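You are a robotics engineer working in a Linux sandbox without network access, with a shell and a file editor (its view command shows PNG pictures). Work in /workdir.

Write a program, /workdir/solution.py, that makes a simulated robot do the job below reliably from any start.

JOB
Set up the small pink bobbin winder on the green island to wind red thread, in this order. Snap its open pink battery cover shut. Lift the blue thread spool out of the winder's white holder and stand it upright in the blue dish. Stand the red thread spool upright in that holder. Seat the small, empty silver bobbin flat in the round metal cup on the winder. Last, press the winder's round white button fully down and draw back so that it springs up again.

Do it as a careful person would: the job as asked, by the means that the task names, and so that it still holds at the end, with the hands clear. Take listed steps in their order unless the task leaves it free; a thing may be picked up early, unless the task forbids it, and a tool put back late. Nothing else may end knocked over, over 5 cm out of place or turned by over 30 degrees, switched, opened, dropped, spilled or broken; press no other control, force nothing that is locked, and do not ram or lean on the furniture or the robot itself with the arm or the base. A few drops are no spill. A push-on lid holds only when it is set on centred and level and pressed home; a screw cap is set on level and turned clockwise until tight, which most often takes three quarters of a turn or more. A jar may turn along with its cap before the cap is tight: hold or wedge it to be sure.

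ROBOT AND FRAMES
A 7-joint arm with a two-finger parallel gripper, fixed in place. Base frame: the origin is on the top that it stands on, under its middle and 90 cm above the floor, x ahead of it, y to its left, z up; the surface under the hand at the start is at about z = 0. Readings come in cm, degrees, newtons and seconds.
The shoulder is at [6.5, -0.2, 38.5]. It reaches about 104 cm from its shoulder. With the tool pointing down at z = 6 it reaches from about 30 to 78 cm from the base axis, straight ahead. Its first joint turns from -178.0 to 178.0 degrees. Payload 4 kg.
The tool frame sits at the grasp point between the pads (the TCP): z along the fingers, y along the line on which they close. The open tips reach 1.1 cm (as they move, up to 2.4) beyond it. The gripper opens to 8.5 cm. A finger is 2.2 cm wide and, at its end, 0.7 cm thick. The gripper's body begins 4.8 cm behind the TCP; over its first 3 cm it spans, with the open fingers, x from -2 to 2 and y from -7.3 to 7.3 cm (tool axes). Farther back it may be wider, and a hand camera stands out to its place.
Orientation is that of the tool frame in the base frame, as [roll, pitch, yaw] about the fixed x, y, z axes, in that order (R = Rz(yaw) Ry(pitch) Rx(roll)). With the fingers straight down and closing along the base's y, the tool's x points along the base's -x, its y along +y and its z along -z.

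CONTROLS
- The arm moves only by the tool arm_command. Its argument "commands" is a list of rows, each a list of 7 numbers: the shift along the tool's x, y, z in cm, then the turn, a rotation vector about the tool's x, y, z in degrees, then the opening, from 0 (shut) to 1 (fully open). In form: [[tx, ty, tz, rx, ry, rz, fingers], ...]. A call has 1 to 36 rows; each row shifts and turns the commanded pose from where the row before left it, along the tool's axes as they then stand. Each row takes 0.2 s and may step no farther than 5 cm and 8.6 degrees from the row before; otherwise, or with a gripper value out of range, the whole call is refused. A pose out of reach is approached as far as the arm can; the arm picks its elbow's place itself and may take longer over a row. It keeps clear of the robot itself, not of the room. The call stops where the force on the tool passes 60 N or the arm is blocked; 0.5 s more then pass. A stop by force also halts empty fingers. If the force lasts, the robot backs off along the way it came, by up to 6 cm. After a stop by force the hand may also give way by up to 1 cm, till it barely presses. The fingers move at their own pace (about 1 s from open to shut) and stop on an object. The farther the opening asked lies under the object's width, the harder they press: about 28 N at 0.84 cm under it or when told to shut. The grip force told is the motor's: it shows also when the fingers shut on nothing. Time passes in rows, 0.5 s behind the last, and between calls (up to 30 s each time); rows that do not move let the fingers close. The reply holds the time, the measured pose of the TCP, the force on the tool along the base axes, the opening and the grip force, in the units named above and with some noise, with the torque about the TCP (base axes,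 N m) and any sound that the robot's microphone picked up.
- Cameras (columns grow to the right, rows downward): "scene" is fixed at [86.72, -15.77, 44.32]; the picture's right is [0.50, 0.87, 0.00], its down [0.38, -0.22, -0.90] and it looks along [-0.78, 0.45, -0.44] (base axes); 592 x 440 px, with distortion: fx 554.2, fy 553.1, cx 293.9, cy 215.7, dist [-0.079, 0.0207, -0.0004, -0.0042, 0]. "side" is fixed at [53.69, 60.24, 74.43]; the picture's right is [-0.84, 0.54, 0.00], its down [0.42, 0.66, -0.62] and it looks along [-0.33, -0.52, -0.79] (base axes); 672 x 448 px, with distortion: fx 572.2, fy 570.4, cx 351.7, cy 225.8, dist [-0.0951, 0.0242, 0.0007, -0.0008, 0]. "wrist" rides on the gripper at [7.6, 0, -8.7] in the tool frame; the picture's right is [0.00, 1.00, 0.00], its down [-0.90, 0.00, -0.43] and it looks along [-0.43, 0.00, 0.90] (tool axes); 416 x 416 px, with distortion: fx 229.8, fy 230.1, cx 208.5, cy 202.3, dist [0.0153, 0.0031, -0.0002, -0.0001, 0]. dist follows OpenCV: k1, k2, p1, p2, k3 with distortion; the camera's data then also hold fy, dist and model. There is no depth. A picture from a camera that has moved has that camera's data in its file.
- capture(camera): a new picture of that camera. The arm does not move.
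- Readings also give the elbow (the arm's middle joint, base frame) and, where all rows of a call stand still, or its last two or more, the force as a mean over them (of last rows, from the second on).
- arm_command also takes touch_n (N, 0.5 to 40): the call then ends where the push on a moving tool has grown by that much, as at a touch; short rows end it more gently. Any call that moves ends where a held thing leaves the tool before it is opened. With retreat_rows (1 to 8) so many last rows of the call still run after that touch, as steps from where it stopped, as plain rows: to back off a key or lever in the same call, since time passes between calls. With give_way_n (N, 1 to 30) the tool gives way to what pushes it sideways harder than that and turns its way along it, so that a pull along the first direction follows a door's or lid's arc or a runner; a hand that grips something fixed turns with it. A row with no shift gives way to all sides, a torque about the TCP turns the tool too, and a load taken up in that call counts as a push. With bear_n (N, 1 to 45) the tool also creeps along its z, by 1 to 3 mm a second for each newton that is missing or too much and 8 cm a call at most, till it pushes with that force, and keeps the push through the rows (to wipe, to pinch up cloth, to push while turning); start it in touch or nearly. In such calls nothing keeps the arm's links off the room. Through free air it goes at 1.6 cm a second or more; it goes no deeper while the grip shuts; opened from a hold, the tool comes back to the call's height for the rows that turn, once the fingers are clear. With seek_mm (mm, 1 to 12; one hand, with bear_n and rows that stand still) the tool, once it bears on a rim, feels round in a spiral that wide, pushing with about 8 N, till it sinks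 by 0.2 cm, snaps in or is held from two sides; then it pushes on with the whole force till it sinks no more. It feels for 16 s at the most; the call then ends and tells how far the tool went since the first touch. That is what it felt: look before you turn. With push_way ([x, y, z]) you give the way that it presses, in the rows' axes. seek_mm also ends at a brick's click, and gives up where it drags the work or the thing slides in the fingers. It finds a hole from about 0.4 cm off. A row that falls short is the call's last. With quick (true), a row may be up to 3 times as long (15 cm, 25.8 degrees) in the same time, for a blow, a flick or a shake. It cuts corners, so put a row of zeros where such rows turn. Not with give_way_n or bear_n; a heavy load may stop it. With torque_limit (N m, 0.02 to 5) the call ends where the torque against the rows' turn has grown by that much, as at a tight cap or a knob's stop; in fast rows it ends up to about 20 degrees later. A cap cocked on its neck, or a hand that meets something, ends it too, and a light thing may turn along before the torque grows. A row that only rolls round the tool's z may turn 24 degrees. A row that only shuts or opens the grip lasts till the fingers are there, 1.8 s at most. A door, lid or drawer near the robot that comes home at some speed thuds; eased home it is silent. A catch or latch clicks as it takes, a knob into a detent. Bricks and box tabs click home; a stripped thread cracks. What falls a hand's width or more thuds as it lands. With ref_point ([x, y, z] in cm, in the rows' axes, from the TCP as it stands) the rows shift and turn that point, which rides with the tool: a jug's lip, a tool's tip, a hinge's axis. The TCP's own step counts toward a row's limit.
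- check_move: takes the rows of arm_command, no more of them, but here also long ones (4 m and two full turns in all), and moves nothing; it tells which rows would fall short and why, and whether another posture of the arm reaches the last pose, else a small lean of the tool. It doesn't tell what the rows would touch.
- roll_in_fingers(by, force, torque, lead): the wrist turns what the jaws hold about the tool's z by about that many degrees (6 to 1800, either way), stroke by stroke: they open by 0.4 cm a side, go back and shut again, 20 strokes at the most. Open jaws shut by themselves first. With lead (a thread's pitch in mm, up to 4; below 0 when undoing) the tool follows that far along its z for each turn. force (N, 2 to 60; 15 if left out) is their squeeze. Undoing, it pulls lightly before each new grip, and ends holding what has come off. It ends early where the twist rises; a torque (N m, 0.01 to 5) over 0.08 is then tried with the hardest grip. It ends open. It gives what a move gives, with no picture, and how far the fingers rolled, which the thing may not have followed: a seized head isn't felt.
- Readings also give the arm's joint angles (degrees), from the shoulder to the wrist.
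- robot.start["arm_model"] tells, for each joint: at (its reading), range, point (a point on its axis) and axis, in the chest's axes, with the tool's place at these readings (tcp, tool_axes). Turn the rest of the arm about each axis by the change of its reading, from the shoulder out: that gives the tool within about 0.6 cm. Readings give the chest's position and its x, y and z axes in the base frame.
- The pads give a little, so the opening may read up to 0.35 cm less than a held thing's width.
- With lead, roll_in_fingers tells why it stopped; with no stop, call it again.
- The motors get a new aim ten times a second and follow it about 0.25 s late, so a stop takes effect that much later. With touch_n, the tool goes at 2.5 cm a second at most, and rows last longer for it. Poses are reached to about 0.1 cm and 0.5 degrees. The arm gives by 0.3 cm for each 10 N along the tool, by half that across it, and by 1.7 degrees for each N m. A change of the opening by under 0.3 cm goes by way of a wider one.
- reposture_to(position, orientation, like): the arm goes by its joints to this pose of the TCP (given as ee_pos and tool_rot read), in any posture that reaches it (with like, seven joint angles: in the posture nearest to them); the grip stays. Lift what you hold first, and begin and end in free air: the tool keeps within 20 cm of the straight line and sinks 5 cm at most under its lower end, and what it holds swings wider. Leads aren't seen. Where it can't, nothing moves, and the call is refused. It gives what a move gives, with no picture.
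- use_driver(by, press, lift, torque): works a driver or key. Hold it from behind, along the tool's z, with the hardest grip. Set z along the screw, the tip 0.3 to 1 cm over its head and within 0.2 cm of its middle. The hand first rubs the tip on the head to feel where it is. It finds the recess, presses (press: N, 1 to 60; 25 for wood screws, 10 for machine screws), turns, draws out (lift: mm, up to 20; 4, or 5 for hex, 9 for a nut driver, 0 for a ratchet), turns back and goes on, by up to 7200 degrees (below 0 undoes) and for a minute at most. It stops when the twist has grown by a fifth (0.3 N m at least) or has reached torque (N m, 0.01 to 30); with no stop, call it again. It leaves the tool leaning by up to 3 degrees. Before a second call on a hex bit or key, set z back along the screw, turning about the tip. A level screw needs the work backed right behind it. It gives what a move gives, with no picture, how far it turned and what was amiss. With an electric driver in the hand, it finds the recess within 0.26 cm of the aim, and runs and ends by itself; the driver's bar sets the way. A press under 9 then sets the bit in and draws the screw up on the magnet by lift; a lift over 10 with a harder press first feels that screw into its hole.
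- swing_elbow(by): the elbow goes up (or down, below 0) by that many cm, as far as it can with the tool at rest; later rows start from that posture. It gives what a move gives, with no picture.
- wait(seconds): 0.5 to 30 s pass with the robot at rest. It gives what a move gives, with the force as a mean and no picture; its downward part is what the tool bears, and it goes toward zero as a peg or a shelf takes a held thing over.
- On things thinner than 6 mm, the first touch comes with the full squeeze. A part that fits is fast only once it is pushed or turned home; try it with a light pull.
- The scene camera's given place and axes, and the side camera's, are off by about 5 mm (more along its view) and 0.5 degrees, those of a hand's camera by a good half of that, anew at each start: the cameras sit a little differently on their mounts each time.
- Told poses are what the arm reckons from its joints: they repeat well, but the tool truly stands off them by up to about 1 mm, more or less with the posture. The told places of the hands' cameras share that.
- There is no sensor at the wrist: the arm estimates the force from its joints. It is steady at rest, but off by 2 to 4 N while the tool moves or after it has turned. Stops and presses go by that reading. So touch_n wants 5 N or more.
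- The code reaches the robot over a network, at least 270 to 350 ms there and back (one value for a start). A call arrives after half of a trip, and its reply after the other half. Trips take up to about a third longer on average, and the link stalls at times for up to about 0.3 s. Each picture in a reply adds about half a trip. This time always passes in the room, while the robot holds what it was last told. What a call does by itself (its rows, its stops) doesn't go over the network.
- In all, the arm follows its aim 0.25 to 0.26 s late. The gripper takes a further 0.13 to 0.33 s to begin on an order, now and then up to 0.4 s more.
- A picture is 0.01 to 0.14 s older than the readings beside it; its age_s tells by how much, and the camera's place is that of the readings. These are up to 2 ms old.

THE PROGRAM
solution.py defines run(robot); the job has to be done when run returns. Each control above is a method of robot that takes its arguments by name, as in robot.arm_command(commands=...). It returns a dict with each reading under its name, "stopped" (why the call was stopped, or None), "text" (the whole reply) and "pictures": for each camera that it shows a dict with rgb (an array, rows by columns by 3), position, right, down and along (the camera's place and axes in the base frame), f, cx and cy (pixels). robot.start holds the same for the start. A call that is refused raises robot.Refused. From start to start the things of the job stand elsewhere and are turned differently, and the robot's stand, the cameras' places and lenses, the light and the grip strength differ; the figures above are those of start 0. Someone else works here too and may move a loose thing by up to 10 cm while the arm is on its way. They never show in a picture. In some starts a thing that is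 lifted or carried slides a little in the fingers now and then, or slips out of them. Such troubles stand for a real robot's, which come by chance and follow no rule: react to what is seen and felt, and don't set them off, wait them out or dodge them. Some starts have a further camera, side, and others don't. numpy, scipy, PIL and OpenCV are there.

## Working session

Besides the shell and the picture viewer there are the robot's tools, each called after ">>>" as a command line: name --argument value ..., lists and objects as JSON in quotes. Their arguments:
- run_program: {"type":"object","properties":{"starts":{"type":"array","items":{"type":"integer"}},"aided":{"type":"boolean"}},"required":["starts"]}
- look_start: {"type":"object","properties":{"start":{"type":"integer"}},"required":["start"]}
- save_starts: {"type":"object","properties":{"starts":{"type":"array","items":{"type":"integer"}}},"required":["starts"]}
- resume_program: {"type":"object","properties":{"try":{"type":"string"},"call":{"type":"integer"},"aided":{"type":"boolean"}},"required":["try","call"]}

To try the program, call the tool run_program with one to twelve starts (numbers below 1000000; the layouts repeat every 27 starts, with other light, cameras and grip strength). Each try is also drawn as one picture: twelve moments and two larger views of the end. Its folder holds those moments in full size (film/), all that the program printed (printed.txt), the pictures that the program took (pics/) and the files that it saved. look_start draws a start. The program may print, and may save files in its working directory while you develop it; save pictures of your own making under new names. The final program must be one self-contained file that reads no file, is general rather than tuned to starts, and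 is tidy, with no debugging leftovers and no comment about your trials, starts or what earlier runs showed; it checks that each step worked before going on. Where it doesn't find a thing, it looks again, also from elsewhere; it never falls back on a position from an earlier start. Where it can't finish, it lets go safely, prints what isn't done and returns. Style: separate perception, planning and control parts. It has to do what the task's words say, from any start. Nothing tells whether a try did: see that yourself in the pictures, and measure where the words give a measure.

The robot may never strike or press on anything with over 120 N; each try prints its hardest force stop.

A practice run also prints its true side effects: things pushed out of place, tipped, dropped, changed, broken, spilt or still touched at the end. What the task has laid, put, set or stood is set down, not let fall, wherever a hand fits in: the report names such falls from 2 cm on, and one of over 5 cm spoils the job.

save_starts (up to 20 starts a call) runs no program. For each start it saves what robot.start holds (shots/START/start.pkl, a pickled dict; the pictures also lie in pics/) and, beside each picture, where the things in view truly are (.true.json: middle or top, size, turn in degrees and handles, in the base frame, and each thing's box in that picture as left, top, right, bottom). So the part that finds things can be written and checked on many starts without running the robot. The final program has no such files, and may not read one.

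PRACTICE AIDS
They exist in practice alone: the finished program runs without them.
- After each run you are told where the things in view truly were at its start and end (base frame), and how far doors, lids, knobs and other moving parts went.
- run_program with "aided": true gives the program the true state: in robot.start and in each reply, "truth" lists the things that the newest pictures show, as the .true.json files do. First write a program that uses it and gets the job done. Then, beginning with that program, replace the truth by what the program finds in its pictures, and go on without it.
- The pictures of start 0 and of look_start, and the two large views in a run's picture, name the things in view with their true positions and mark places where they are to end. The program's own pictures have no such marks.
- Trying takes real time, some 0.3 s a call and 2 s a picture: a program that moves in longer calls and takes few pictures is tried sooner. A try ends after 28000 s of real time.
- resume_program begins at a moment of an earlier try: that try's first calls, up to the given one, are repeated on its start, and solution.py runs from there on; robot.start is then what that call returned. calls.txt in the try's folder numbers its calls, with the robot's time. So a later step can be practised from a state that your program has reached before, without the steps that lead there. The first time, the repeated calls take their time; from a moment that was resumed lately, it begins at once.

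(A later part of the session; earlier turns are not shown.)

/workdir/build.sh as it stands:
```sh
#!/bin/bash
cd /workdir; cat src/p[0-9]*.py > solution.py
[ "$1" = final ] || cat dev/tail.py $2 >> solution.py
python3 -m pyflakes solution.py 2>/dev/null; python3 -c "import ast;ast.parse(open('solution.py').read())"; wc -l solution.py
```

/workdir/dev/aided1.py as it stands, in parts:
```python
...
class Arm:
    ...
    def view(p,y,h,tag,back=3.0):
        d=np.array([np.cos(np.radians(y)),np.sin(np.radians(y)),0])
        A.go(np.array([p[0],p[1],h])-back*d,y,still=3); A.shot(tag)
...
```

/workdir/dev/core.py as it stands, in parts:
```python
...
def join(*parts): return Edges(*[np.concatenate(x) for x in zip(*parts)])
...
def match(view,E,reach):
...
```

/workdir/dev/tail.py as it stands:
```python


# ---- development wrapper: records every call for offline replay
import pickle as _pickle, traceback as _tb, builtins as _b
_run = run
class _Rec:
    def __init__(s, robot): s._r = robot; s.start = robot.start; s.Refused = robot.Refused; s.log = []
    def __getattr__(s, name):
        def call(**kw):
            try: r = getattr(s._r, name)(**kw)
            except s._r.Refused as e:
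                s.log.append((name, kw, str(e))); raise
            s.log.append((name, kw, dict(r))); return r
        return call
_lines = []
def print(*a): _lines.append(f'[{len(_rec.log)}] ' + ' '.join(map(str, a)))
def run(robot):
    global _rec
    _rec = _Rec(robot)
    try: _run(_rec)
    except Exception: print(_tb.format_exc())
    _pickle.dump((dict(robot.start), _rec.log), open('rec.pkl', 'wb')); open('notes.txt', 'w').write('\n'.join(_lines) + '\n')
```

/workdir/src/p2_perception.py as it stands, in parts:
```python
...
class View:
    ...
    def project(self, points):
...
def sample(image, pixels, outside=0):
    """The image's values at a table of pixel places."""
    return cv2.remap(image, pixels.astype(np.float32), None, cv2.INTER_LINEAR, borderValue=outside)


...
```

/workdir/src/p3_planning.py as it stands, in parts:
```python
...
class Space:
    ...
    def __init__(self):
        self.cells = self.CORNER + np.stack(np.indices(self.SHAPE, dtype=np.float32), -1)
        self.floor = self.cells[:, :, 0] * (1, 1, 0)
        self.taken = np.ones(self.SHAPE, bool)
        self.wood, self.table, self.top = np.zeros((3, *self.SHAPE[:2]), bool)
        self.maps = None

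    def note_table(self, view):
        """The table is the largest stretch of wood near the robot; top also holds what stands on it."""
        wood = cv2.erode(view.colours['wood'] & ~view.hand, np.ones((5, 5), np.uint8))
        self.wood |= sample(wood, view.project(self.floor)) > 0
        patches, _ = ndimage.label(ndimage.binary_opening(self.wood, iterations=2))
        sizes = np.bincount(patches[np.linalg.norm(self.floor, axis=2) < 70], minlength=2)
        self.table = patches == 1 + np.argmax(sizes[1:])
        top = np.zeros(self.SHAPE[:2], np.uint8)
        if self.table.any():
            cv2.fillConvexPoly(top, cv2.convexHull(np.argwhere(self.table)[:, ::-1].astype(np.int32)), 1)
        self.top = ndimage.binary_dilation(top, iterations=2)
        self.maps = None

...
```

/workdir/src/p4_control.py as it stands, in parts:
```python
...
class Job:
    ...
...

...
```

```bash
        ways = [(pose, yaw, lean, 0.25 * lean) for lean in leans for yaw in range(0, 360, 15)]""")
sub(P3,'''    position, rotation = tool
    level = np.array([1.0, 0.0, 1.0])
    return Pose(rotation.inv().apply(pose.centre - position) * level, unit(rotation.inv().apply(pose.axis) * level))
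''','''    centre, axis = into_frame(tool, pose)
    return Pose(centre * (1, 0, 1), unit(axis * (1, 0, 1)))
''')
sub(P3,"            room = space.lookup('anything', spot)\n","            room = space.lookup('anything', spot)[0]\n")
E
cat > src/p4_control.py <<'E'
# ======================================================================= control

class Setback(Exception):
    """A step went wrong in a way that another try may mend."""


class OutOfReach(Setback):
    """The arm can't get to any pose that would do."""


class Failure(Exception):
    """The job can't be finished."""


def camera_pose(picture):
    axes = np.array([picture['right'], picture['down'], picture['along']], float)
    return np.array(picture['position'], float), Rotation.from_matrix(axes.T)


class Arm:
    """Moves the tool through poses in the base frame and keeps track of the commanded one."""

    def __init__(self, robot):
        self.robot = robot
        self.grip = 1.0
        self.mount = np.zeros(6)
        self.sounds = ''
        self.note(robot.start)
        self.hand = Hand(self.position, bearing(self.position - SHOULDER) + self.reply['joint angles'][6], 0.0)
        self.take_pose_as_it_is()
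        place, turn = camera_pose(robot.start['pictures']['wrist'])
        self.tool_in_camera = turn.inv().apply(self.position - place), turn.inv() * self.tool[1]

    def note(self, reply):
        self.reply = reply
        self.tool = np.array(reply['ee_pos'], float), Rotation.from_euler('xyz', reply['tool_rot'], degrees=True)

    @property
    def position(self):
        return self.tool[0]

    @property
    def opening(self):
        return float(self.reply['opening'])

    def rows(self, hands, step):
        position, rotation = self.aim
        rows = []
        for hand in hands:
            shift, turn = hand.position - position, (rotation.inv() * rotation_of(hand)).as_rotvec(degrees=True)
            count = int(max(np.linalg.norm(shift) / step, np.linalg.norm(turn) / 8.3)) + 1
            for _ in range(count):
                rows.append([float(x) for x in (*rotation.inv().apply(shift / count), *turn / count, self.grip)])
                rotation = rotation * Rotation.from_rotvec(turn / count, degrees=True)
            position = hand.position
        return rows

    def follow(self, hands, step=2.6, touch=None, rest=2):
        """Goes through the poses and tells whether it got to the last without being stopped."""
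        rows = self.rows(hands, step) + [[0.0] * 6 + [self.grip]] * rest
        guard = {} if touch is None else {'touch_n': touch}
        self.sounds = ''
        for first in range(0, len(rows), 36):
            self.note(self.robot.arm_command(commands=rows[first:first + 36], **guard))
            self.sounds += str(self.reply.get('heard') or '')
            if self.reply['stopped']:
                break
        if hands:
            self.hand, self.aim = hands[-1], tool_of(hands[-1])
        position, rotation = self.tool
        astray = np.linalg.norm(position - self.aim[0]) > 1.0 or (rotation.inv() * self.aim[1]).magnitude() > 0.07
        if self.reply['stopped'] or astray:
            self.take_pose_as_it_is()
            return False
        return True

    def take_pose_as_it_is(self):
        _, lean, yaw = self.reply['tool_rot']
        self.hand = Hand(self.position, self.hand.yaw + wrap(yaw - self.hand.yaw), lean)
        self.aim = self.tool

    def shift(self, by, **how):
        return self.follow([self.hand._replace(position=self.hand.position + by)], **how)

    def centre_on(self, point):
        """Takes out the last bit of level error between the measured TCP and a point."""
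        for slack in (0.04, 0.07):
            if apart(point, self.position) > slack:
                self.shift(at_height(point - self.position, 0), step=0.5)

    def open_to(self, width):
        self.grip = min(width / FULL_OPENING, 1.0)
        self.follow([], rest=1)

    def reaches(self, hands):
        ends = hands[::max(len(hands) // 12, 1)] + hands[-1:]
        rows = []
        position, rotation = self.aim
        for hand in ends:
            turn = (rotation.inv() * rotation_of(hand)).as_rotvec(degrees=True)
            rows.append([float(x) for x in (*rotation.inv().apply(hand.position - position), *turn, self.grip)])
            position, rotation = tool_of(hand)
        return 'every row is in reach' in self.robot.check_move(commands=rows)['text']

    def take_up_posture(self, point):
        """Goes over a point with the elbow out to the left, where it can stay low."""
        self.follow([Hand(at_height(self.position, max(self.position[2], 33.0)), self.hand.yaw, 0.0)])
        direction = bearing(point - SHOULDER)
        hand = Hand(at_height(point, 31.0), direction - 90, 0.0)
        try:
            self.note(self.robot.reposture_to(
                position=[float(x) for x in hand.position], orientation=[180.0, 0.0, wrap(hand.yaw)],
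                like=[direction + 45, 65.0, 75.0, 100.0, -60.0, 80.0, -30.0]))
        except self.robot.Refused:
            return False
        self.hand = hand
        self.take_pose_as_it_is()
        return True

    def keep_elbow_low(self, rise):
        """Things may hang over the table, and the forearm has to pass over what stands on it."""
        height = self.reply['elbow'][2]
        if self.position[2] > 12 and (height + max(rise, 0) > 63 or height + min(rise, 0) < 37):
            self.note(self.robot.swing_elbow(by=float(51 - rise / 2 - height)))
            self.take_pose_as_it_is()

    def look(self):
        picture = self.robot.capture(camera='wrist')['pictures']['wrist']
        place, turn = camera_pose(picture)
        self.tool = place + turn.apply(self.tool_in_camera[0]), turn * self.tool_in_camera[1]
        return View(picture, self.tool, self.opening).remounted(self.mount).mask_fingers()


class Job:
    """The steps of the job. Each checks its outcome and can be begun again after a setback."""
    TRIES = 8

    def __init__(self, robot):
        self.robot = robot
        self.arm = Arm(robot)
        self.space = Space()
        self.postured = False
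        self.views = []                 # the latest pictures of the wrist camera
        self.winder = self.yaw = None   # the winder, and the hand's yaw for working on it
        self.dish = self.over_dish = None
        self.part = self.held = None    # the part in the hand, and its pose in the tool frame
        self.on_winder = {}             # parts that are to be taken off the winder, in its frame
        self.last_place = {}
        self.disturbed = set()          # parts that may no longer stand upright on the table
        self.dropped = False
        self.false_leads = []           # where a close look didn't bear out a sighting
        self.bumps = []                 # hand poses on the way to which something was touched

    def carry_out(self, step):
        for _ in range(self.TRIES):
            try:
                return step()
            except Setback as why:
                print(f'Setback: {why}.')
                self.back_off()
        raise Failure('it went wrong too often')

    # ---- Moving.

    def check_hold(self):
        if self.held is not None and self.arm.opening < 2 * self.part.radius - 0.6:
            self.held, self.dropped = None, True
            self.disturbed.add(self.part)
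            self.last_place[self.part] = at_height(self.arm.position, 0)
            raise Setback(f'the {self.part.name} slipped out of the fingers')

    def move(self, hands, **how):
        for leg in legs(self.arm.hand, hands):
            self.arm.keep_elbow_low(elbow_rise(self.arm.hand, leg[-1]))
            arrived = self.arm.follow(leg, **how) or not self.arm.reply['stopped'] and self.arm.follow(leg[-1:], **how)
            if self.arm.reply['stopped']:
                self.bumps.append(hands[-1])
            self.check_hold()
            if not arrived:
                raise Setback(f"the arm didn't get where it was sent ({self.arm.reply['stopped'] or 'out of reach'})")

    def rise_to(self, height):
        if self.arm.position[2] < height - 0.3:
            self.move([self.arm.hand._replace(position=at_height(self.arm.hand.position, height))], step=1.5)

    def come_down_to(self, hand):
        """Straight down, and no further than the first touch."""
        self.move([raised(hand, self.arm.hand.position[2] - hand.position[2]), hand], step=1.0, touch=8)

    def back_off(self):
        """Goes straight up with whatever is held, and lets things come to rest."""
        if self.held is None and self.arm.grip == 0 and self.arm.opening > 0.5:
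            self.arm.open_to(self.arm.opening + 1.0)
        self.arm.shift(max(NEAR_HEIGHT - self.arm.position[2], 1.0) * UP, step=1.5, rest=6)
        self.views = []

    def travel(self, goal):
        points = hand_points(self.arm.opening)
        if self.held is not None:
            points = np.vstack([points, body_of(self.part, self.held)])
        hands = plan_travel(self.space, self.arm.hand, goal, points)
        if hands[-1].position[2] < goal.position[2] + 2:
            return self.move(hands + [goal])
        self.move(hands)
        self.move([goal], step=1.0, touch=12)

    def first_in_reach(self, hands):
        for hand in hands[:30]:
            height = max(self.arm.position[2], hand.position[2], NEAR_HEIGHT)
            if self.arm.reaches(route(self.arm.hand, hand, height) + [hand]):
                return hand
        raise OutOfReach('no pose for this is in reach')

    def ranked(self, options, points, above):
        return rank_by_room(self.space, options, points, self.arm.hand, above, self.bumps)

    # ---- Looking.

    def posts(self, view):
        return [] if self.held is None or view.tool is None else [post_of(self.part, from_frame(view.tool, self.held))]

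    def look(self):
        view = self.arm.look()
        self.views = self.views[-4:] + [view]
        return view

    def map_room(self, view, *free):
        """Adds a view to the map. The bodies given are not to count as being in the way."""
        low = [(body, 0) for body in free]
        if self.winder is not None:
            low.append((np.array([self.winder.at(*c) for c in corners((-5, 5), (-8, 8), (0, 5))]), 8))
        if self.dish is not None:
            low.append((dish_body(self.dish), 6))
        self.space.carve(view, low)

    def look_from_above(self, place, earlier=()):
        self.postured = self.postured or self.arm.take_up_posture(place)
        if self.held is None and self.arm.opening < FULL_OPENING - 0.5:
            self.rise_to(LOOK_HEIGHT)
            self.arm.open_to(FULL_OPENING)
        cameras = [view.position for view in earlier]
        self.travel(self.first_in_reach(plan_looks(self.space, place, self.arm.hand, cameras, self.held is not None)))
        view = self.look()
        self.map_room(view)
        return view

    def fixed_views(self):
        views = [View(self.robot.capture(camera=name)['pictures'][name])
                 for name in self.robot.start['pictures'] if name != 'wrist']
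        for view in views:
            self.space.note_table(view)
        return views

    def seek(self, name, sightings_in, last_place=None, enough=0.5):
        """Follows the best leads, then sweeps the table, till the wrist camera shows a thing well."""
        def on_table(views):
            return [lead for view in views for lead in sightings_in(view) if self.space.is_on_table(lead.place)]

        def worth(lead):
            return lead.score * 0.45 ** sum(apart(lead.place, place) < 6 for place in aims)

        def backing(sighting):
            return max([lead.score for lead in leads if lead.thing is not None and apart(lead.place, sighting.place) < 2.5],
                       default=0.0)

        aims, looks = [], []
        leads = on_table(self.views) + ([] if last_place is None else [Sighting(0.6, last_place, None)])
        middle = next(p for p in (last_place, self.winder and self.winder.centre, 45 * heading(0)) if p is not None)
        for count in range(20):
            if count in (0, 2, 6, 12):
                leads += on_table(self.fixed_views())
            lead = max(leads, key=worth, default=None)
            place = lead.place if lead and worth(lead) > 0.2 else next_unsearched(self.space, aims, middle)
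            if place is None:
                break
            try:
                view = self.look_from_above(place, [view for aim, view in looks if apart(aim, place) < 10])
            except OutOfReach:
                aims += [place] * 3
                continue
            aims.append(place)
            looks.append((place, view))
            found = on_table([view])
            print('seek', name, place.round(), [(round(s.score, 2), round(backing(s), 2), s.place.round(1)) for s in found[:2]])
            for sighting in found[:1]:
                if apart(sighting.place, place) < 12 and sighting.score + min(sighting.score, 0.3 * backing(sighting)) > enough:
                    return sighting.thing, view
            leads += found
        raise Failure(f'the {name} was not found')

    def roomiest(self, options, points, place, views, free=(), above=-np.inf):
        """The best of the options for the hand; looks from further sides while the room is in doubt."""
        least = min(option.cost for option in options)
        while True:
            for view in views:
                self.map_room(view, *free)
            ranked = self.ranked(options, points, above)
            plain = any(ranked[0][0].lean == option.hand.lean for option in options if option.cost == least)
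            if len(views) >= 4 or plain and ranked[0][1] >= 1.5:
                print('room', [(round(hand.yaw), hand.lean, round(room, 1)) for hand, room in ranked[:4]])
                return self.first_in_reach([hand for hand, room in ranked if room > -2.0])
            views.append(self.look_from_above(place, views))

    def scout(self, start, goal):
        """Looks over the way along which a part is to be carried, so that it can be carried low."""
        for _ in range(2):
            hand, short = tightest(self.space, route(start, goal, NEAR_HEIGHT + 2), hand_points(3.0))
            if short <= 0:
                return
            self.look_from_above(hand.position, [view for view in self.views if view.position[2] > LOOK_HEIGHT])

    # ---- The winder.

    def find_winder(self, last_place=None):
        winder, view = self.seek('winder', winder_sightings, last_place, 0.5 if self.held is None else 0.4)
        self.yaw = min((wrist_yaw(winder.yaw + side, winder.centre)[0] for side in (-90, 90)),
                       key=lambda yaw: abs(yaw - bearing(winder.centre - SHOULDER) + 60))
        return winder, view

    def survey(self):
        """Finds the winder, and by it how the wrist camera sits on its mount."""
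        winder, high = self.find_winder()
        other_side = self.look_from_above(winder.centre, [high])
        turn = 85 if self.arm.hand.yaw > self.yaw else -85
        hands = [Hand(at_height(winder.centre, NEAR_HEIGHT) - 3 * heading(yaw), yaw, 0.0)
                 for yaw in (self.yaw + turn, self.yaw - turn, self.yaw)]
        self.move([raised(hands[0], LOOK_HEIGHT - NEAR_HEIGHT)])
        views = [high]
        for hand in hands:
            self.move([hand], touch=15, rest=3)
            views.append(self.look())
        winder, mount, support = calibrate(views, winder)
        print('calibrated', winder.pose.round(2), mount.round(2), round(support, 2))
        if support < 0.6:
            raise Setback("the winder doesn't look as it should")
        self.winder, self.arm.mount = winder, mount
        self.on_winder[BLUE_SPOOL] = into_frame(winder.frame, standing(BLUE_SPOOL, winder.holder))
        self.space.forget_all_but_table()
        self.views = [view.remounted(mount).mask_fingers() for view in [other_side] + views]
        for view in self.views:
            self.map_room(view)

    def over_winder(self, u, v, z=NEAR_HEIGHT):
        return Hand(self.winder.at(u, v, z), self.yaw, 0.0)

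    def track_winder(self, view):
        """Brings the winder's place up to date; looks for it anew if it has been moved."""
        winder, support = refit_winder(view, self.winder, self.posts(view))
        if support < 0.6:
            shifted, better = refit_winder(view, self.winder, self.posts(view), loose=True)
            if better > support + 0.1:
                winder, support = shifted, better
        print('winder', round(support, 2), (winder.pose - self.winder.pose).round(2))
        if support > 0.45:
            self.winder = winder
            return
        self.back_off()
        self.winder, _ = self.find_winder(self.winder.centre)
        raise Setback("the winder wasn't where it had been")

    def shut_cover(self):
        """Pushes the open cover over with the shut fingers, then presses it home."""
        tip = tip_reach(0)
        self.travel(self.over_winder(0.1, -1.3))
        self.track_winder(self.look())
        self.arm.open_to(0)
        self.come_down_to(self.over_winder(0.1, -1.3, 7.3 + tip))
        self.move([self.over_winder(Winder.HINGE_U - 0.7 + 2 * np.sin(a), -1.3, 5.45 + tip + 2 * np.cos(a))
                   for a in np.radians(np.linspace(0, 80, 7))], step=0.3, rest=0)
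        clicked = 'click' in self.arm.sounds
        self.move([self.over_winder(3.0, Winder.COVER_V, Winder.COVER_TOP + 1.2 + tip)], step=1.0, rest=0)
        self.arm.shift(-2.1 * UP, step=0.1, touch=12)
        home = clicked or 'click' in self.arm.sounds or self.arm.position[2] - tip < Winder.COVER_TOP + 0.05
        self.rise_to(NEAR_HEIGHT)
        self.arm.open_to(FULL_OPENING)
        self.move([self.over_winder(5.5, -1.5)], touch=12)
        if not (home and cover_looks_shut(self.look(), self.winder)):
            raise Setback("the cover didn't snap shut")

    def press_button(self):
        """One press starts the winder and lights its lamp; a second would stop it again."""
        self.travel(Hand(at_height(self.winder.button, NEAR_HEIGHT), self.yaw, 0.0))
        self.track_winder(self.look())
        self.arm.open_to(0)
        above = Hand(self.winder.button + (tip_reach(0) + 0.8) * UP, self.yaw, 0.0)
        self.come_down_to(above)
        self.arm.centre_on(above.position)
        self.arm.shift(-2.6 * UP, step=0.1, touch=32)
        clicked = 'click' in self.arm.sounds
        self.rise_to(NEAR_HEIGHT)
        self.arm.open_to(FULL_OPENING)
        self.move([Hand(at_height(self.winder.lamp, NEAR_HEIGHT), self.yaw, 0.0)])
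        lit = lamp_is_lit(self.look(), self.winder)
        print('button', clicked, lit)
        if not (clicked or lit):
            raise Setback("the button didn't go down")

    # ---- Picking up.

    def pick_up(self, part, goal):
        """Leaves the part in the hand, held so that the hand can stand it upright at about goal."""
        if self.held is None:
            if part in self.on_winder:
                pose = from_frame(self.winder.frame, self.on_winder[part])
                hand = self.grasp_on_winder(part, pose)
            else:
                pose, hand = self.find_grasp(part)
            self.scout(hand, goal._replace(lean=max(hand.lean, 0.0)))
            self.last_place[part] = pose.centre
            self.grip(part, facing_away(pose, hand.yaw), hand)
        self.check_grip()

    def grasp_on_winder(self, part, pose):
        if tilt_of(pose) < 10:
            return grasp_at(part, pose, self.yaw, 0.0)
        return self.first_in_reach([hand for hand, _ in self.ranked(grasp_options(part, pose), hand_points(5.0), 10.0)])

    def find_grasp(self, part):
        def sightings_in(view):
            return best_first(s._replace(score=s.score * 0.6 ** sum(apart(s.place, p) < 2 for p in self.false_leads))
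                              for s in part_sightings(view, part, self.winder, self.dish, part in self.disturbed))

        self.space.forget_loose_things()
        pose, view = self.seek(part.name, sightings_in, self.last_place.get(part), 0.4 if part in self.disturbed else 0.5)
        self.last_place[part] = pose.centre
        self.false_leads.append(pose.centre)
        views = [view, self.look_from_above(pose.centre, [view])]
        if part in self.disturbed:
            pose, support = locate_part(views, part, pose.centre, 3.0)
            print('located', pose, support)
            if support < 0.4:
                raise Setback(f"the {part.name} can't be made out")
        if self.winder.covers(pose.centre):
            return pose, self.grasp_on_winder(part, pose)
        options, above = grasp_options(part, pose), -np.inf
        if self.dish is not None and apart(pose.centre, self.dish) < DISH_RADIUS:
            options, above = [option for option in options if option.hand.lean == 0], 7.5
        points = hand_points(2 * part.radius + FINGER_ROOM)
        return pose, self.roomiest(options, points, pose.centre, views, [body_of(part, pose, 0.3)], above)

    def grip(self, part, pose, hand):
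        width = 2 * part.radius
        self.arm.open_to(width + FINGER_ROOM)
        self.travel(raised(hand, 8.0 if hand.position[2] < 6 else 6.0))
        view, on_winder = self.look(), self.winder.covers(pose.centre)
        if on_winder:
            self.track_winder(view)
        sighting = follow_part(view, part, pose, by_colour=bool(part.thread) or not on_winder)
        print('hover', part.name, round(sighting.score, 2), (sighting.place - pose.centre).round(2), round(hand.yaw), hand.lean)
        if sighting.score < 0.3:
            self.give_up_place(part)
            raise Setback(f"the {part.name} isn't where it was")
        self.false_leads = []
        hand = grasp_at(part, sighting.thing, hand.yaw, hand.lean)
        self.come_down_to(hand)
        pose, support = fit_part([self.look()], part, sighting.thing, (0.3, 0.01, 0.1))
        print('pre', round(support, 2), (pose.centre - sighting.place).round(2))
        if support < 0.4:
            raise Setback(f"the {part.name} isn't between the fingers")
        self.arm.centre_on(grasp_at(part, pose, hand.yaw, hand.lean).position)
        self.arm.open_to(0)
        self.give_up_place(part)
        if abs(self.arm.opening - width) > 0.45:
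            self.disturbed.add(part)
            raise Setback(f"the fingers didn't close on the {part.name}")
        self.part, self.held = part, held_in(self.arm.tool, pose)
        self.rise_to(self.arm.position[2] + max(CARRY_HEIGHT - body_of(part, pose)[:, 2].min(), 2.0))

    def give_up_place(self, part):
        if self.on_winder.pop(part, None):
            self.disturbed.add(part)

    def check_grip(self):
        """A new picture. Notes a part that has slid, and takes it anew if it has swung too far."""
        view = self.look()
        held, support = fit_held(view, self.part, self.held)
        print('held', round(support, 2), (held.centre - self.held.centre).round(2), round(upright_lean(held), 1))
        if support > 0.45:
            self.held = held
        if not -20 < upright_lean(self.held) < MOST_LEAN - 2:
            self.put_aside()
            raise Setback(f'the {self.part.name} has to be taken anew')
        return view

    # ---- Setting down.

    def lower_till_touch(self, most):
        """The height of the held part's foot where it, or the hand, comes down on something."""
        touched = not self.arm.shift(-most * UP, step=0.12, touch=5)
        self.check_hold()
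        return foot_of(self.part, from_frame(self.arm.tool, self.held))[2] if touched else -np.inf

    def release(self):
        self.held = None
        self.last_place[self.part] = self.arm.position
        self.arm.open_to(2 * self.part.radius + 1.5)
        self.rise_to(NEAR_HEIGHT)

    def put_aside(self):
        """Puts the held part down on open table."""
        self.rise_to(NEAR_HEIGHT)
        options = aside_options(self.space, self.part, self.held, self.arm.hand)
        hand = self.first_in_reach([hand for hand, _ in self.ranked(options, hand_points(5.0), 0.0)])
        self.travel(raised(hand, 6.0))
        self.come_down_to(raised(hand, 1.5))
        self.lower_till_touch(3.0)
        self.disturbed.add(self.part)
        self.release()

    def seat(self, seat_of, rim):
        """Lowers the held part into a seat of the winder, feeling round if it lands on the rim."""
        def over_seat(height, yaw):
            return placing(self.part, self.held, at_height(seat_of(self.winder), height), yaw)

        try:
            hand = self.first_in_reach([over_seat(CARRY_HEIGHT, self.yaw + turn) for turn in (0, -30, 30, -60, -90)])
        except OutOfReach:
            self.put_aside()
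            raise
        self.travel(hand)
        self.track_winder(self.check_grip())
        floor = seat_of(self.winder)[2]
        for offset in ((0, 0), (0, 0), (0.2, 0), (-0.2, 0), (0, 0.2), (0, -0.2)):
            self.move([over_seat(rim + 0.7, hand.yaw)], step=1.0, touch=8)
            self.track_winder(self.check_grip())
            above = over_seat(rim + 0.7, hand.yaw)
            if abs(above.lean - self.arm.hand.lean) > 1.5:
                self.move([above], step=0.5)
            self.arm.centre_on(above.position + (*offset, 0))
            foot = self.lower_till_touch(rim + 0.7 - floor + 0.9)
            print(self.part.name, 'stopped', (foot_of(self.part, from_frame(self.arm.tool, self.held)) - seat_of(self.winder)).round(2))
            if -0.6 < foot - floor < 0.35 * (rim - floor):
                return self.release()
        self.put_aside()
        raise Setback(f"the {self.part.name} didn't go into its seat")

    def check_seat(self, part, seat):
        """Looks from two sides whether a part stands straight and all the way down in its seat."""
        self.arm.open_to(FULL_OPENING)
        views = []
        for yaw in (self.yaw, self.yaw - 90):
            self.move([Hand(at_height(seat, NEAR_HEIGHT) + 3 * heading(yaw), yaw, 0.0)])
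            views.append(self.look())
        seated, pose = judge_seat(views, part, seat)
        if not seated:
            self.disturbed.add(part)
            if pose is not None and self.winder.covers(pose.centre):
                self.on_winder[part] = into_frame(self.winder.frame, pose)
            raise Setback(f"the {part.name} doesn't sit right")

    def red_spool_to_holder(self):
        self.pick_up(RED_SPOOL, Hand(self.winder.holder, self.yaw, 0.0))
        self.seat(lambda winder: winder.holder, Winder.HOLDER_RIM)
        self.check_seat(RED_SPOOL, self.winder.holder)

    def bobbin_to_cup(self):
        self.pick_up(BOBBIN, Hand(self.winder.cup, self.yaw, 0.0))
        self.seat(lambda winder: winder.cup, Winder.CUP_RIM)
        self.check_seat(BOBBIN, self.winder.cup)

    def find_dish(self):
        """Finds the dish and a hand pose that has room to stand a spool in it."""
        self.space.forget_loose_things()
        self.dish, view = self.seek('dish', lambda view: dish_sightings(view, self.posts(view)), self.dish)
        spool = standing(BLUE_SPOOL, self.dish)
        options = [Option(grasp_at(BLUE_SPOOL, spool, yaw, 0.0), 0.0) for yaw in range(0, 360, 15)]
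        hand = self.roomiest(options, hand_points(5.0), self.dish, [view], above=7.5)
        self.over_dish = hand._replace(position=at_height(self.dish, NEAR_HEIGHT))

    def track_dish(self, view):
        found = dish_sightings(view, self.posts(view))
        print('dish', [(round(s.score, 2), (s.place - self.dish).round(2)) for s in found])
        if not found or found[0].score < 0.3 or apart(found[0].place, self.dish) > 2:
            self.over_dish = None
            raise Setback("the dish isn't where it was")
        self.dish = found[0].thing

    def blue_spool_to_dish(self):
        def over_floor(height):
            return placing(BLUE_SPOOL, self.held, self.dish + height * UP, self.over_dish.yaw)

        if self.over_dish is None:
            self.find_dish()
        self.pick_up(BLUE_SPOOL, self.over_dish)
        self.travel(over_floor(CARRY_HEIGHT - DISH_FLOOR))
        for height in (4.2, 1.2):
            self.track_dish(self.check_grip())
            self.come_down_to(over_floor(height))
        self.track_dish(self.look())
        foot = self.lower_till_touch(2.8)
        print('blue stopped', round(foot - DISH_FLOOR, 2))
        if abs(foot - DISH_FLOOR) > 1.2:
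            raise Setback("the blue spool didn't come down on the dish's floor")
        self.release()
        self.check_dish()

    def check_dish(self):
        view = self.look()
        self.track_dish(view)
        sighting = follow_part(view, BLUE_SPOOL, standing(BLUE_SPOOL, self.dish), 3.0)
        print('in dish', round(sighting.score, 2), (sighting.place - self.dish).round(2))
        if sighting.score < 0.4:
            raise Setback("the blue spool doesn't stand in the dish")

    def make_sure_of_dish(self):
        """Something that was dropped since may have knocked the blue spool over."""
        if self.dropped:
            try:
                self.travel(self.over_dish)
                self.check_dish()
            except Setback:
                self.carry_out(self.blue_spool_to_dish)

    def withdraw(self):
        """Puts down what is still held and lifts the hand clear."""
        try:
            if self.held is not None:
                self.put_aside()
        except Setback:
            if self.held is not None:
                self.arm.shift(-self.arm.position[2] * UP, step=0.4, touch=5)
                self.arm.open_to(2 * self.part.radius + 1.5)
        self.arm.shift(max(24 - self.arm.position[2], 0.0) * UP, step=1.5)


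def run(robot):
    job = Job(robot)
    steps = [('find the winder', job.survey),
             ('shut the battery cover', job.shut_cover),
             ('stand the blue spool in the dish', job.blue_spool_to_dish),
             ('stand the red spool in the holder', job.red_spool_to_holder),
             ('seat the bobbin in the cup', job.bobbin_to_cup),
             ('make sure that the blue spool still stands', job.make_sure_of_dish),
             ('press the button', job.press_button)]
    try:
        while steps:
            job.carry_out(steps[0][1])
            steps.pop(0)
        print('The winder is set up.')
    except (Failure, robot.Refused) as why:
        print(f"Gave up, as {why}. Not done: {', '.join(name for name, _ in steps)}.")
    job.withdraw()
E
sed -i 's/^MOST_LEAN = 40.0/CARRY_HEIGHT = 9.6              # of a carried part'"'"'s foot\nMOST_LEAN = 40.0/' src/p3_planning.py
./build.sh
cat > dev/t22.py <<'E'
# room ranking from recorded views
from replay import *
ims=[]
for run,idx,c in (('011_start18',(64,68,71,74),(68.2,7.6)),('011_start1',(69,72,105),(53.1,-27.5)),('011_start3',(71,74),(40.8,-14.7))):
    V,W=rec_views(run); S=Space(); p=standing(RED_SPOOL,at_height(c,0))
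    for i,v in V.items():
        if v.tool is None and i<60: S.note_table(v)
        elif v.tool is not None and i<16: S.carve(v)
    for i in idx: S.carve(V[i],[(body_of(RED_SPOOL,p,.3),0)]); print(i,[round(s.score,2) for s in part_sightings(V[i],RED_SPOOL,W,None,False)],end=' ')
    t=time.time(); R=rank_by_room(S,grasp_options(RED_SPOOL,p),hand_points(5.15),Hand(np.zeros(3),-90,0),-np.inf)
    print(run,[(round(h.yaw),h.lean,round(r,1)) for h,r in R[:8]],round(time.time()-t,2))
    h=R[0][0]; ims.append(hmap(S,c,20,marks=h.position+rotation_of(h).apply(hand_points(5.15)[::3])))
    ims.append(cv2.resize(np.dstack([S.wood,S.table,S.top]).astype(np.uint8)[::-1,::-1]*255,None,fx=2,fy=2))
sheet(ims,'a.png',1400)
E
cd dev; python3 t22.py
```

```text
1669 solution.py
64 [0.88] 68 [0.85, 0.18] 71 [0.95] 74 [0.84] 011_start18 [(-150, 35.0, np.float64(0.8)), (-150, 28.0, np.float64(0.8)), (-135, 35.0, np.float64(0.1)), (-135, 28.0, np.float64(0.1)), (-150, 20.0, np.float64(-0.3)), (-165, 20.0, np.float64(-0.1)), (-120, 35.0, np.float64(-0.6)), (-135, 20.0, np.float64(-0.4))] 0.04
69 [0.2] 72 [0.68] 105 [] 011_start1 [(-195, 20.0, np.float64(-0.5)), (-180, 20.0, np.float64(-0.5)), (-195, 10.0, np.float64(-1.4)), (-180, 28.0, np.float64(-0.5)), (-210, 20.0, np.float64(-0.1)), (-240, 35.0, np.float64(-1.0)), (-195, 28.0, np.float64(-0.5)), (-165, 20.0, np.float64(-0.5))] 0.04
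71 [0.78] 74 [0.71] 011_start3 [(15, 0.0, np.float64(2.7)), (0, 0.0, np.float64(2.4)), (45, 0.0, np.float64(2.1)), (60, 0.0, np.float64(2.1)), (30, 0.0, np.float64(1.9)), (0, 10.0, np.float64(2.5)), (45, 10.0, np.float64(3.2)), (60, 10.0, np.float64(3.5))] 0.04
```

View /workdir/dev/a.png

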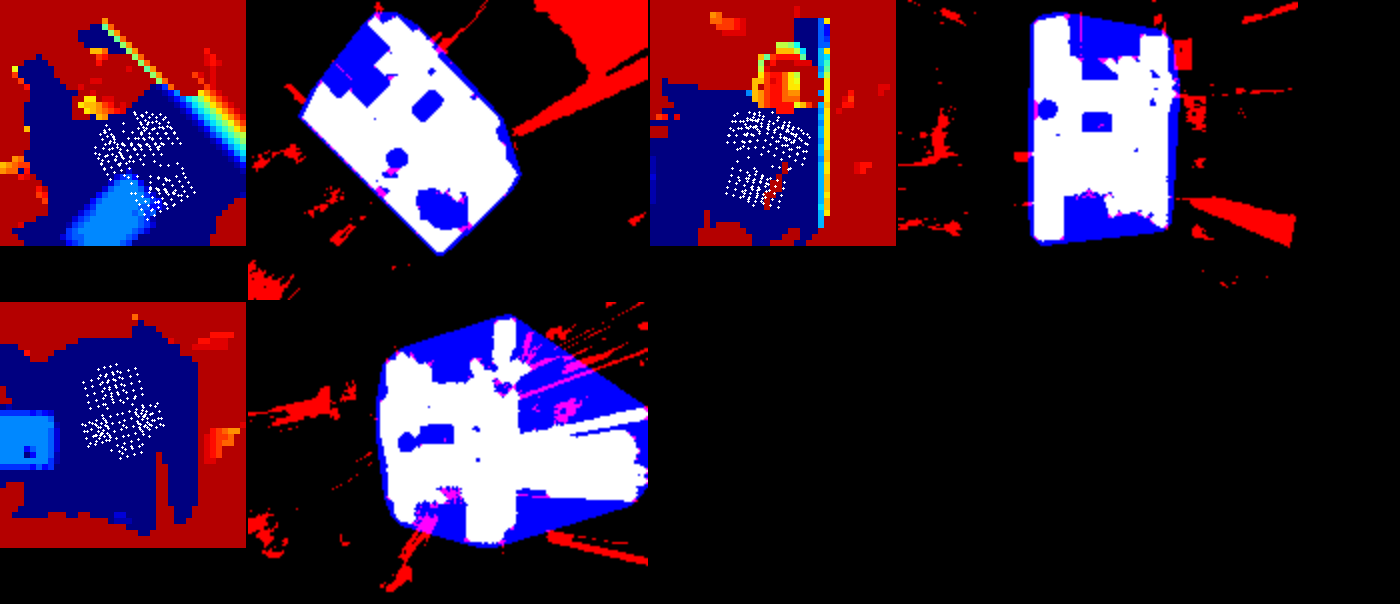

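```bash
cd /workdir; cat > dev/ed.py <<'E'
P0,P1,P2,P3,P4=[f'/workdir/src/{n}.py' for n in ('p0_head','p1_shapes','p2_perception','p3_planning','p4_control')]
def sub(path, old, new, count=1):
    s=open(path).read(); assert s.count(old)>=1, (path, old); assert count==0 or s.count(old)==1,('many',old); open(path,'w').write(s.replace(old,new))
def between(path,a,b,new):
    s=open(path).read(); i=s.index(a); j=s.index(b,i) if b else len(s); open(path,'w').write(s[:i]+new+s[j:])
E
PYTHONPATH=dev python3 - <<'E'
from ed import *
sub(P3,'''        """The table is the largest stretch of wood near the robot; top also holds what stands on it."""
        wood = cv2.erode(view.colours['wood'] & ~view.hand, np.ones((5, 5), np.uint8))
        self.wood |= sample(wood, view.project(self.floor)) > 0
''','''        """The table is the largest stretch of wood near the robot; top also holds what stands on it.
        What the wrist camera has seen counts before what the fixed cameras show."""
        pixels = view.project(self.floor)
        wood = sample(cv2.erode(view.colours['wood'] & ~view.hand, np.ones((5, 5), np.uint8)), pixels) > 0
        if view.tool is None:
            self.wood |= wood & ~self.seen
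        else:
            in_view = sample(view.hand, pixels, 1) == 0
            self.wood = wood | self.wood & (self.seen | ~in_view)
            self.seen |= in_view
''')
sub(P3,"self.wood, self.table, self.top = np.zeros((3, *self.SHAPE[:2]), bool)","self.wood, self.seen, self.table, self.top = np.zeros((4, *self.SHAPE[:2]), bool)")
sub(P4,"round(room, 1)) for hand, room in ranked[:4]])","round(float(room), 1)) for hand, room in ranked[:4]])")
E
./build.sh; cat > dev/notes.sh <<'E'
#!/bin/bash
# brief notes of a batch: notes.sh NNN
for d in /workdir/runs/$1_start*; do echo "== $(basename $d)"; python3 - $d <<'P'
import sys,re
L=open(sys.argv[1]+'/notes.txt').read().split('\n'); out=[]; mins={}
for l in L:
    m=re.match(r'\[(\d+)\] (held|pre|winder|dish|hover|in dish|calibrated) ?(.*)',l)
    if m:
        k=m[2]; v=re.findall(r'-?\d+\.\d*',m[3]); 
        if k=='calibrated': v=v[-1:]
        v=float(v[0]) if v else 0.; mins[k]=min(mins.get(k,9),v)
        if k=='held':
            d=[abs(float(x)) for x in re.findall(r'-?\d+\.\d*',m[3])[1:4]]
            if max(d)>0.2: out.append(l)
        if v>=0.5 or k=='dish' and v>.3: continue
    if re.match(r'\[\d+\] seek',l):
        v=re.findall(r'\((\d\.\d+),',l)
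        if v and float(v[0])>0.6: continue
    if re.match(r'\[\d+\] room',l):
        v=re.findall(r'\((-?\d+), (\S+), (\S+?)\)',l)
        if v and float(v[0][1])==0 and float(v[0][2])>=1.5: continue
    if 'stopped' in l and 'Setback' not in l:
        d=[abs(float(x)) for x in re.findall(r'-?\d+\.\d*',l)]
        if max(d)<0.16: continue
    m=re.match(r'\[\d+\] seat \D+(\S+) \[.*\] (\S+) (\S+)',l)
    if m and float(m[1])>.6 and float(m[2])-float(m[1])<.13: continue
    if l and 'button True True' not in l: out.append(l)
print('\n'.join(x[:200] for x in out)); print('   min',mins)
P
done
E
chmod +x dev/notes.sh
```

```text
1676 solution.py
```

>>> run_program --starts '[18,1,0,4]'

```text
start 18: the program ran to its end; ended at 511 s after 228 calls; force stops 0; side effects: none; picture: runs/012_start18/film.png
truly, at the start (base frame, cm): winder battery cover middle [54.7, 8.5, 7.2], turned to 90.0 degrees (shut 0.0, open 90.0); thread spool middle [53.3, 4.9, 6.1], turned 45.0 degrees; button dish middle [25.0, 24.7, 1.8], turned -67.0 degrees; thread spool middle [68.2, 7.6, 2.5], turned 124.0 degrees; winder spool holder top [53.3, 4.9, 3.6], turned 135.0 degrees; empty bobbin middle [44.7, 35.6, 0.6], turned -157.0 degrees; inside of the winder spindle top [47.0, 11.3, 4.1], turned 135.0 degrees; winder button middle [49.7, 14.5, 3.9], slid to -0.0 (shut 0.0, open 0.3); heat press switch middle [56.4, 40.7, 15.9], turned to -0.0 degrees (shut 0.0, open 50.0); heat press dial middle [52.7, 44.4, 5.5], turned to 0.0 degrees (shut 0.0, open 180.0); heat press lid middle [77.1, 48.8, 28.5], turned to 57.7 degrees (shut 0.0, open 58.0); heat press middle [72.3, 46.1, 8.5], turned -135.0 degrees; winder spindle middle [47.0, 11.3, 4.1], turned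 to 0.0 degrees (shut 0.0, open 360.0); bobbin winder middle [51.4, 9.4, 3.0], turned 135.0 degrees; rechargeable battery middle [55.3, 9.2, 4.3], turned 135.0 degrees
truly, at the end (base frame, cm): winder battery cover middle [55.9, 9.6, 5.0], turned to -0.0 degrees (shut 0.0, open 90.0); thread spool middle [25.2, 24.9, 2.9], turned 165.0 degrees; button dish middle [25.0, 24.7, 1.8], turned -67.0 degrees; thread spool middle [53.2, 5.0, 6.1], turned -131.0 degrees; winder spool holder top [53.3, 4.9, 3.6], turned 135.0 degrees; empty bobbin middle [47.1, 11.4, 4.7], turned 57.0 degrees; inside of the winder spindle top [47.0, 11.3, 4.1], turned 135.0 degrees; winder button middle [49.8, 14.5, 3.9], slid to -0.0 (shut 0.0, open 0.3); winder spindle middle [47.0, 11.3, 4.1], turned to 9660.2 degrees (shut 0.0, open 360.0); heat press plug middle [70.9, 13.2, 12.7], turned -135.0 degrees; bobbin winder middle [51.5, 9.4, 3.0], turned 135.0 degrees; heat press cord middle [68.3, 19.5, 2.5]; heat press switch middle [56.4, 40.7, 15.9], turned to -0.0 degrees (shut 0.0, open 50.0); coat button middle [55.6, -13.2, 0.2], turned 45.0 degrees; heat press dial middle [52.7, 44.4, 5.5], turned to 0.0 degrees (shut 0.0, open 180.0); heat press middle [72.3, 46.1, 8.5], turned -135.0 degrees
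truly, parts that move: winder battery cover turns from 0 (shut) to 90 (open) degrees: 90 at the start, -0 to 90 on the way, -0 at the end; winder button slides from 0 (shut) to 3 (open) mm: -0 at the start, -0 to 3 on the way, -0 at the end; heat press switch turns from 0 (shut) to 50 (open) degrees: -0 at the start, -0 to -0 on the way, -0 at the end; heat press dial turns from 0 (shut) to 180 (open) degrees: 0 at the start, 0 to 0 on the way, 0 at the end; heat press lid turns from 0 (shut) to 58 (open) degrees: 57.7 at the start, 57.7 to 57.7 on the way, 57.7 at the end; winder spindle turns from 0 (shut) to 360 (open) degrees: 0 at the start, -6.8 to 9660.2 on the way, 9660.2 at the end; winder battery bay spring slides from 0 (shut) to 3 (open) mm: 1.7 at the start, 1.7 to 1.7 on the way, 1.7 at the end; top island drawer slides from 0 (shut) to 408 (open) mm: 0 at the start, 0 to 0 on the way, 0 at the end

start 1: the program ran to its end; ended at 343 s after 176 calls; force stops 0; side effects: none; picture: runs/012_start1/film.png
truly, at the start (base frame, cm): winder battery cover middle [44.7, -2.9, 7.2], turned to 90.0 degrees (shut 0.0, open 90.0); thread spool middle [41.2, -4.4, 6.1], turned 0.0 degrees; button dish middle [49.8, 25.1, 1.8], turned -41.0 degrees; thread spool middle [53.1, -27.5, 2.5], turned -167.0 degrees; winder spool holder top [41.2, -4.4, 3.6], turned 90.0 degrees; empty bobbin middle [37.9, 19.4, 0.6], turned 53.0 degrees; inside of the winder spindle top [41.2, 4.6, 4.1], turned 90.0 degrees; winder button middle [45.4, 4.9, 3.9], slid to -0.0 (shut 0.0, open 0.3); heat press switch middle [68.6, 3.9, 15.9], turned to -0.0 degrees (shut 0.0, open 50.0); heat press plug middle [59.5, -25.8, 12.7], turned 180.0 degrees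; rechargeable battery middle [45.6, -2.8, 4.3], turned 90.0 degrees; heat press cord middle [62.1, -19.5, 2.5]; heat press dial middle [68.6, 9.1, 5.5], turned to 0.0 degrees (shut 0.0, open 180.0); bobbin winder middle [43.0, 0.1, 3.0], turned 90.0 degrees; heat press lid middle [89.0, -5.0, 28.5], turned to 57.7 degrees (shut 0.0, open 58.0); winder spindle middle [41.2, 4.6, 4.1], turned to 0.0 degrees (shut 0.0, open 360.0)
truly, at the end (base frame, cm): winder battery cover middle [46.3, -3.0, 5.0], turned to -0.0 degrees (shut 0.0, open 90.0); thread spool middle [41.2, -4.4, 6.1], turned -1.0 degrees; button dish middle [49.8, 25.1, 1.8], turned -41.0 degrees; thread spool middle [53.1, -27.5, 2.5], turned -167.0 degrees; winder spool holder top [41.2, -4.4, 3.6], turned 89.0 degrees; empty bobbin middle [37.9, 19.4, 0.6], turned 53.0 degrees; inside of the winder spindle top [41.3, 4.6, 4.1], turned 89.0 degrees; winder button middle [45.5, 4.8, 3.9], slid to -0.0 (shut 0.0, open 0.3); heat press switch middle [68.6, 3.9, 15.9], turned to -0.0 degrees (shut 0.0, open 50.0); heat press dial middle [68.6, 9.1, 5.5], turned to 0.0 degrees (shut 0.0, open 180.0); heat press lid middle [89.0, -5.0, 28.5], turned to 57.7 degrees (shut 0.0, open 58.0); heat press middle [83.7, -3.5, 8.5], turned -180.0 degrees; winder spindle middle [41.3, 4.6, 4.1], turned to 0.0 degrees (shut 0.0, open 360.0); bobbin winder middle [43.1, 0.1, 3.0], turned 89.0 degrees
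truly, parts that move: winder battery cover turns from 0 (shut) to 90 (open) degrees: 90 at the start, -0 to 90 on the way, -0 at the end; winder button slides from 0 (shut) to 3 (open) mm: -0 at the start, -0 to -0 on the way, -0 at the end; heat press switch turns from 0 (shut) to 50 (open) degrees: -0 at the start, -0 to -0 on the way, -0 at the end; heat press dial turns from 0 (shut) to 180 (open) degrees: 0 at the start, 0 to 0 on the way, 0 at the end; heat press lid turns from 0 (shut) to 58 (open) degrees: 57.7 at the start, 57.7 to 57.7 on the way, 57.7 at the end; winder spindle turns from 0 (shut) to 360 (open) degrees: 0 at the start, 0 to 0 on the way, 0 at the end; winder battery bay spring slides from 0 (shut) to 3 (open) mm: 1.7 at the start, 1.7 to 1.7 on the way, 1.7 at the end

start 0: the program ran to its end; ended at 395 s after 177 calls; force stops 0; side effects: none; picture: runs/012_start0/film.png
truly, at the start (base frame, cm): winder battery cover middle [44.7, 15.4, 7.2], turned to 90.0 degrees (shut 0.0, open 90.0); thread spool middle [41.2, 13.9, 6.1], turned 0.0 degrees; button dish middle [27.2, 30.8, 1.8], turned 161.0 degrees; thread spool middle [53.5, 17.2, 2.5], turned 162.0 degrees; winder spool holder top [41.2, 13.9, 3.6], turned 90.0 degrees; empty bobbin middle [24.8, 16.0, 0.6], turned 166.0 degrees; inside of the winder spindle top [41.2, 22.9, 4.1], turned 90.0 degrees; winder button middle [45.4, 23.2, 3.9], slid to -0.0 (shut 0.0, open 0.3); winder spindle middle [41.2, 22.9, 4.1], turned to 0.0 degrees (shut 0.0, open 360.0); bobbin winder middle [43.0, 18.4, 3.0], turned 90.0 degrees; rechargeable battery middle [45.6, 15.5, 4.3], turned 90.0 degrees; winder battery bay spring middle [45.6, 12.8, 4.3], slid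 to 0.17 (shut 0.0, open 0.3)
truly, at the end (base frame, cm): winder battery cover middle [46.3, 15.4, 5.0], turned to -0.0 degrees (shut 0.0, open 90.0); thread spool middle [27.2, 30.5, 2.9], turned 31.0 degrees; button dish middle [27.2, 30.8, 1.8], turned 161.0 degrees; thread spool middle [41.2, 13.7, 6.1], turned -125.0 degrees; winder spool holder top [41.2, 13.9, 3.6], turned 90.0 degrees; empty bobbin middle [41.3, 22.9, 4.7], turned 57.0 degrees; inside of the winder spindle top [41.2, 22.9, 4.1], turned 90.0 degrees; winder button middle [45.4, 23.2, 3.9], slid to -0.0 (shut 0.0, open 0.3); winder spindle middle [41.2, 22.9, 4.1], turned to 9696.9 degrees (shut 0.0, open 360.0); bobbin winder middle [43.0, 18.4, 3.0], turned 90.0 degrees; heat press switch middle [68.6, 13.9, 15.9], turned to -0.0 degrees (shut 0.0, open 50.0); heat press dial middle [68.6, 19.1, 5.5], turned to 0.0 degrees (shut 0.0, open 180.0); coat button middle [30.0, -0.6, 0.2], turned 0.0 degrees; heat press plug middle [59.5, -15.8, 12.7], turned 180.0 degrees; heat press cord middle [62.1, -9.5, 2.5]; heat press middle [83.7, 6.5, 8.5], turned -180.0 degrees
truly, parts that move: winder battery cover turns from 0 (shut) to 90 (open) degrees: 90 at the start, -0 to 90 on the way, -0 at the end; winder button slides from 0 (shut) to 3 (open) mm: -0 at the start, -0 to 3 on the way, -0 at the end; winder spindle turns from 0 (shut) to 360 (open) degrees: 0 at the start, -13 to 9696.9 on the way, 9696.9 at the end; winder battery bay spring slides from 0 (shut) to 3 (open) mm: 1.7 at the start, 1.7 to 1.7 on the way, 1.7 at the end; heat press switch turns from 0 (shut) to 50 (open) degrees: -0 at the start, -0 to -0 on the way, -0 at the end; heat press dial turns from 0 (shut) to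 180 (open) degrees: 0 at the start, 0 to 0 on the way, 0 at the end; heat press lid turns from 0 (shut) to 58 (open) degrees: 57.7 at the start, 57.7 to 57.7 on the way, 57.7 at the end

start 4: the program ran to its end; ended at 556 s after 247 calls; force stops 0; side effects: none; picture: runs/012_start4/film.png
truly, at the start (base frame, cm): winder battery cover middle [44.7, 0.0, 7.2], turned to 90.0 degrees (shut 0.0, open 90.0); thread spool middle [41.2, -1.5, 6.1], turned 0.0 degrees; button dish middle [52.9, 27.0, 1.8], turned -10.0 degrees; thread spool middle [58.4, 2.1, 2.5], turned -119.0 degrees; winder spool holder top [41.2, -1.5, 3.6], turned 90.0 degrees; empty bobbin middle [58.5, 15.0, 0.6], turned -157.0 degrees; inside of the winder spindle top [41.2, 7.5, 4.1], turned 90.0 degrees; winder button middle [45.4, 7.8, 3.9], slid to -0.0 (shut 0.0, open 0.3); heat press switch middle [68.6, 8.9, 15.9], turned to -0.0 degrees (shut 0.0, open 50.0); rechargeable battery middle [45.6, 0.1, 4.3], turned 90.0 degrees; winder spindle middle [41.2, 7.5, 4.1], turned to 0.0 degrees (shut 0.0, open 360.0); heat press dial middle [68.6, 14.1, 5.5], turned to 0.0 degrees (shut 0.0, open 180.0); bobbin winder middle [43.0, 3.0, 3.0], turned 90.0 degrees; heat press plug middle [59.5, -20.8, 12.7], turned 180.0 degrees; heat press lid middle [89.0, 0.0, 28.5], turned to 57.7 degrees (shut 0.0, open 58.0); heat press cord middle [62.1, -14.5, 2.5]
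truly, at the end (base frame, cm): winder battery cover middle [46.3, 0.0, 5.0], turned to -0.0 degrees (shut 0.0, open 90.0); thread spool middle [53.0, 27.0, 2.9], turned 14.0 degrees; button dish middle [52.9, 27.0, 1.8], turned -10.0 degrees; thread spool middle [41.2, -1.3, 6.1], turned -21.0 degrees; winder spool holder top [41.2, -1.5, 3.6], turned 90.0 degrees; empty bobbin middle [41.2, 7.6, 4.7], turned 13.0 degrees; inside of the winder spindle top [41.2, 7.5, 4.1], turned 90.0 degrees; winder button middle [45.4, 7.8, 3.9], slid to -0.0 (shut 0.0, open 0.3); winder spindle middle [41.2, 7.5, 4.1], turned to 9364.1 degrees (shut 0.0, open 360.0); bobbin winder middle [43.0, 3.0, 3.0], turned 90.0 degrees; heat press switch middle [68.6, 8.9, 15.9], turned to -0.0 degrees (shut 0.0, open 50.0); heat press plug middle [59.5, -20.8, 12.7], turned 180.0 degrees; heat press dial middle [68.6, 14.1, 5.5], turned to 0.0 degrees (shut 0.0, open 180.0); heat press cord middle [62.1, -14.5, 2.5]; coat button middle [30.0, -16.0, 0.2], turned 0.0 degrees; heat press middle [83.7, 1.5, 8.5], turned -180.0 degrees
truly, parts that move: winder battery cover turns from 0 (shut) to 90 (open) degrees: 90 at the start, -0 to 90 on the way, -0 at the end; winder button slides from 0 (shut) to 3 (open) mm: -0 at the start, -0 to 3 on the way, -0 at the end; heat press switch turns from 0 (shut) to 50 (open) degrees: -0 at the start, -0 to -0 on the way, -0 at the end; winder spindle turns from 0 (shut) to 360 (open) degrees: 0 at the start, -0.3 to 9364.1 on the way, 9364.1 at the end; heat press dial turns from 0 (shut) to 180 (open) degrees: 0 at the start, 0 to 0 on the way, 0 at the end; heat press lid turns from 0 (shut) to 58 (open) degrees: 57.7 at the start, 57.7 to 57.7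 on the way, 57.7 at the end; winder battery bay spring slides from 0 (shut) to 3 (open) mm: 1.7 at the start, 1.7 to 1.7 on the way, 1.7 at the end; top island drawer slides from 0 (shut) to 408 (open) mm: 0 at the start, 0 to 0 on the way, 0 at the end
```

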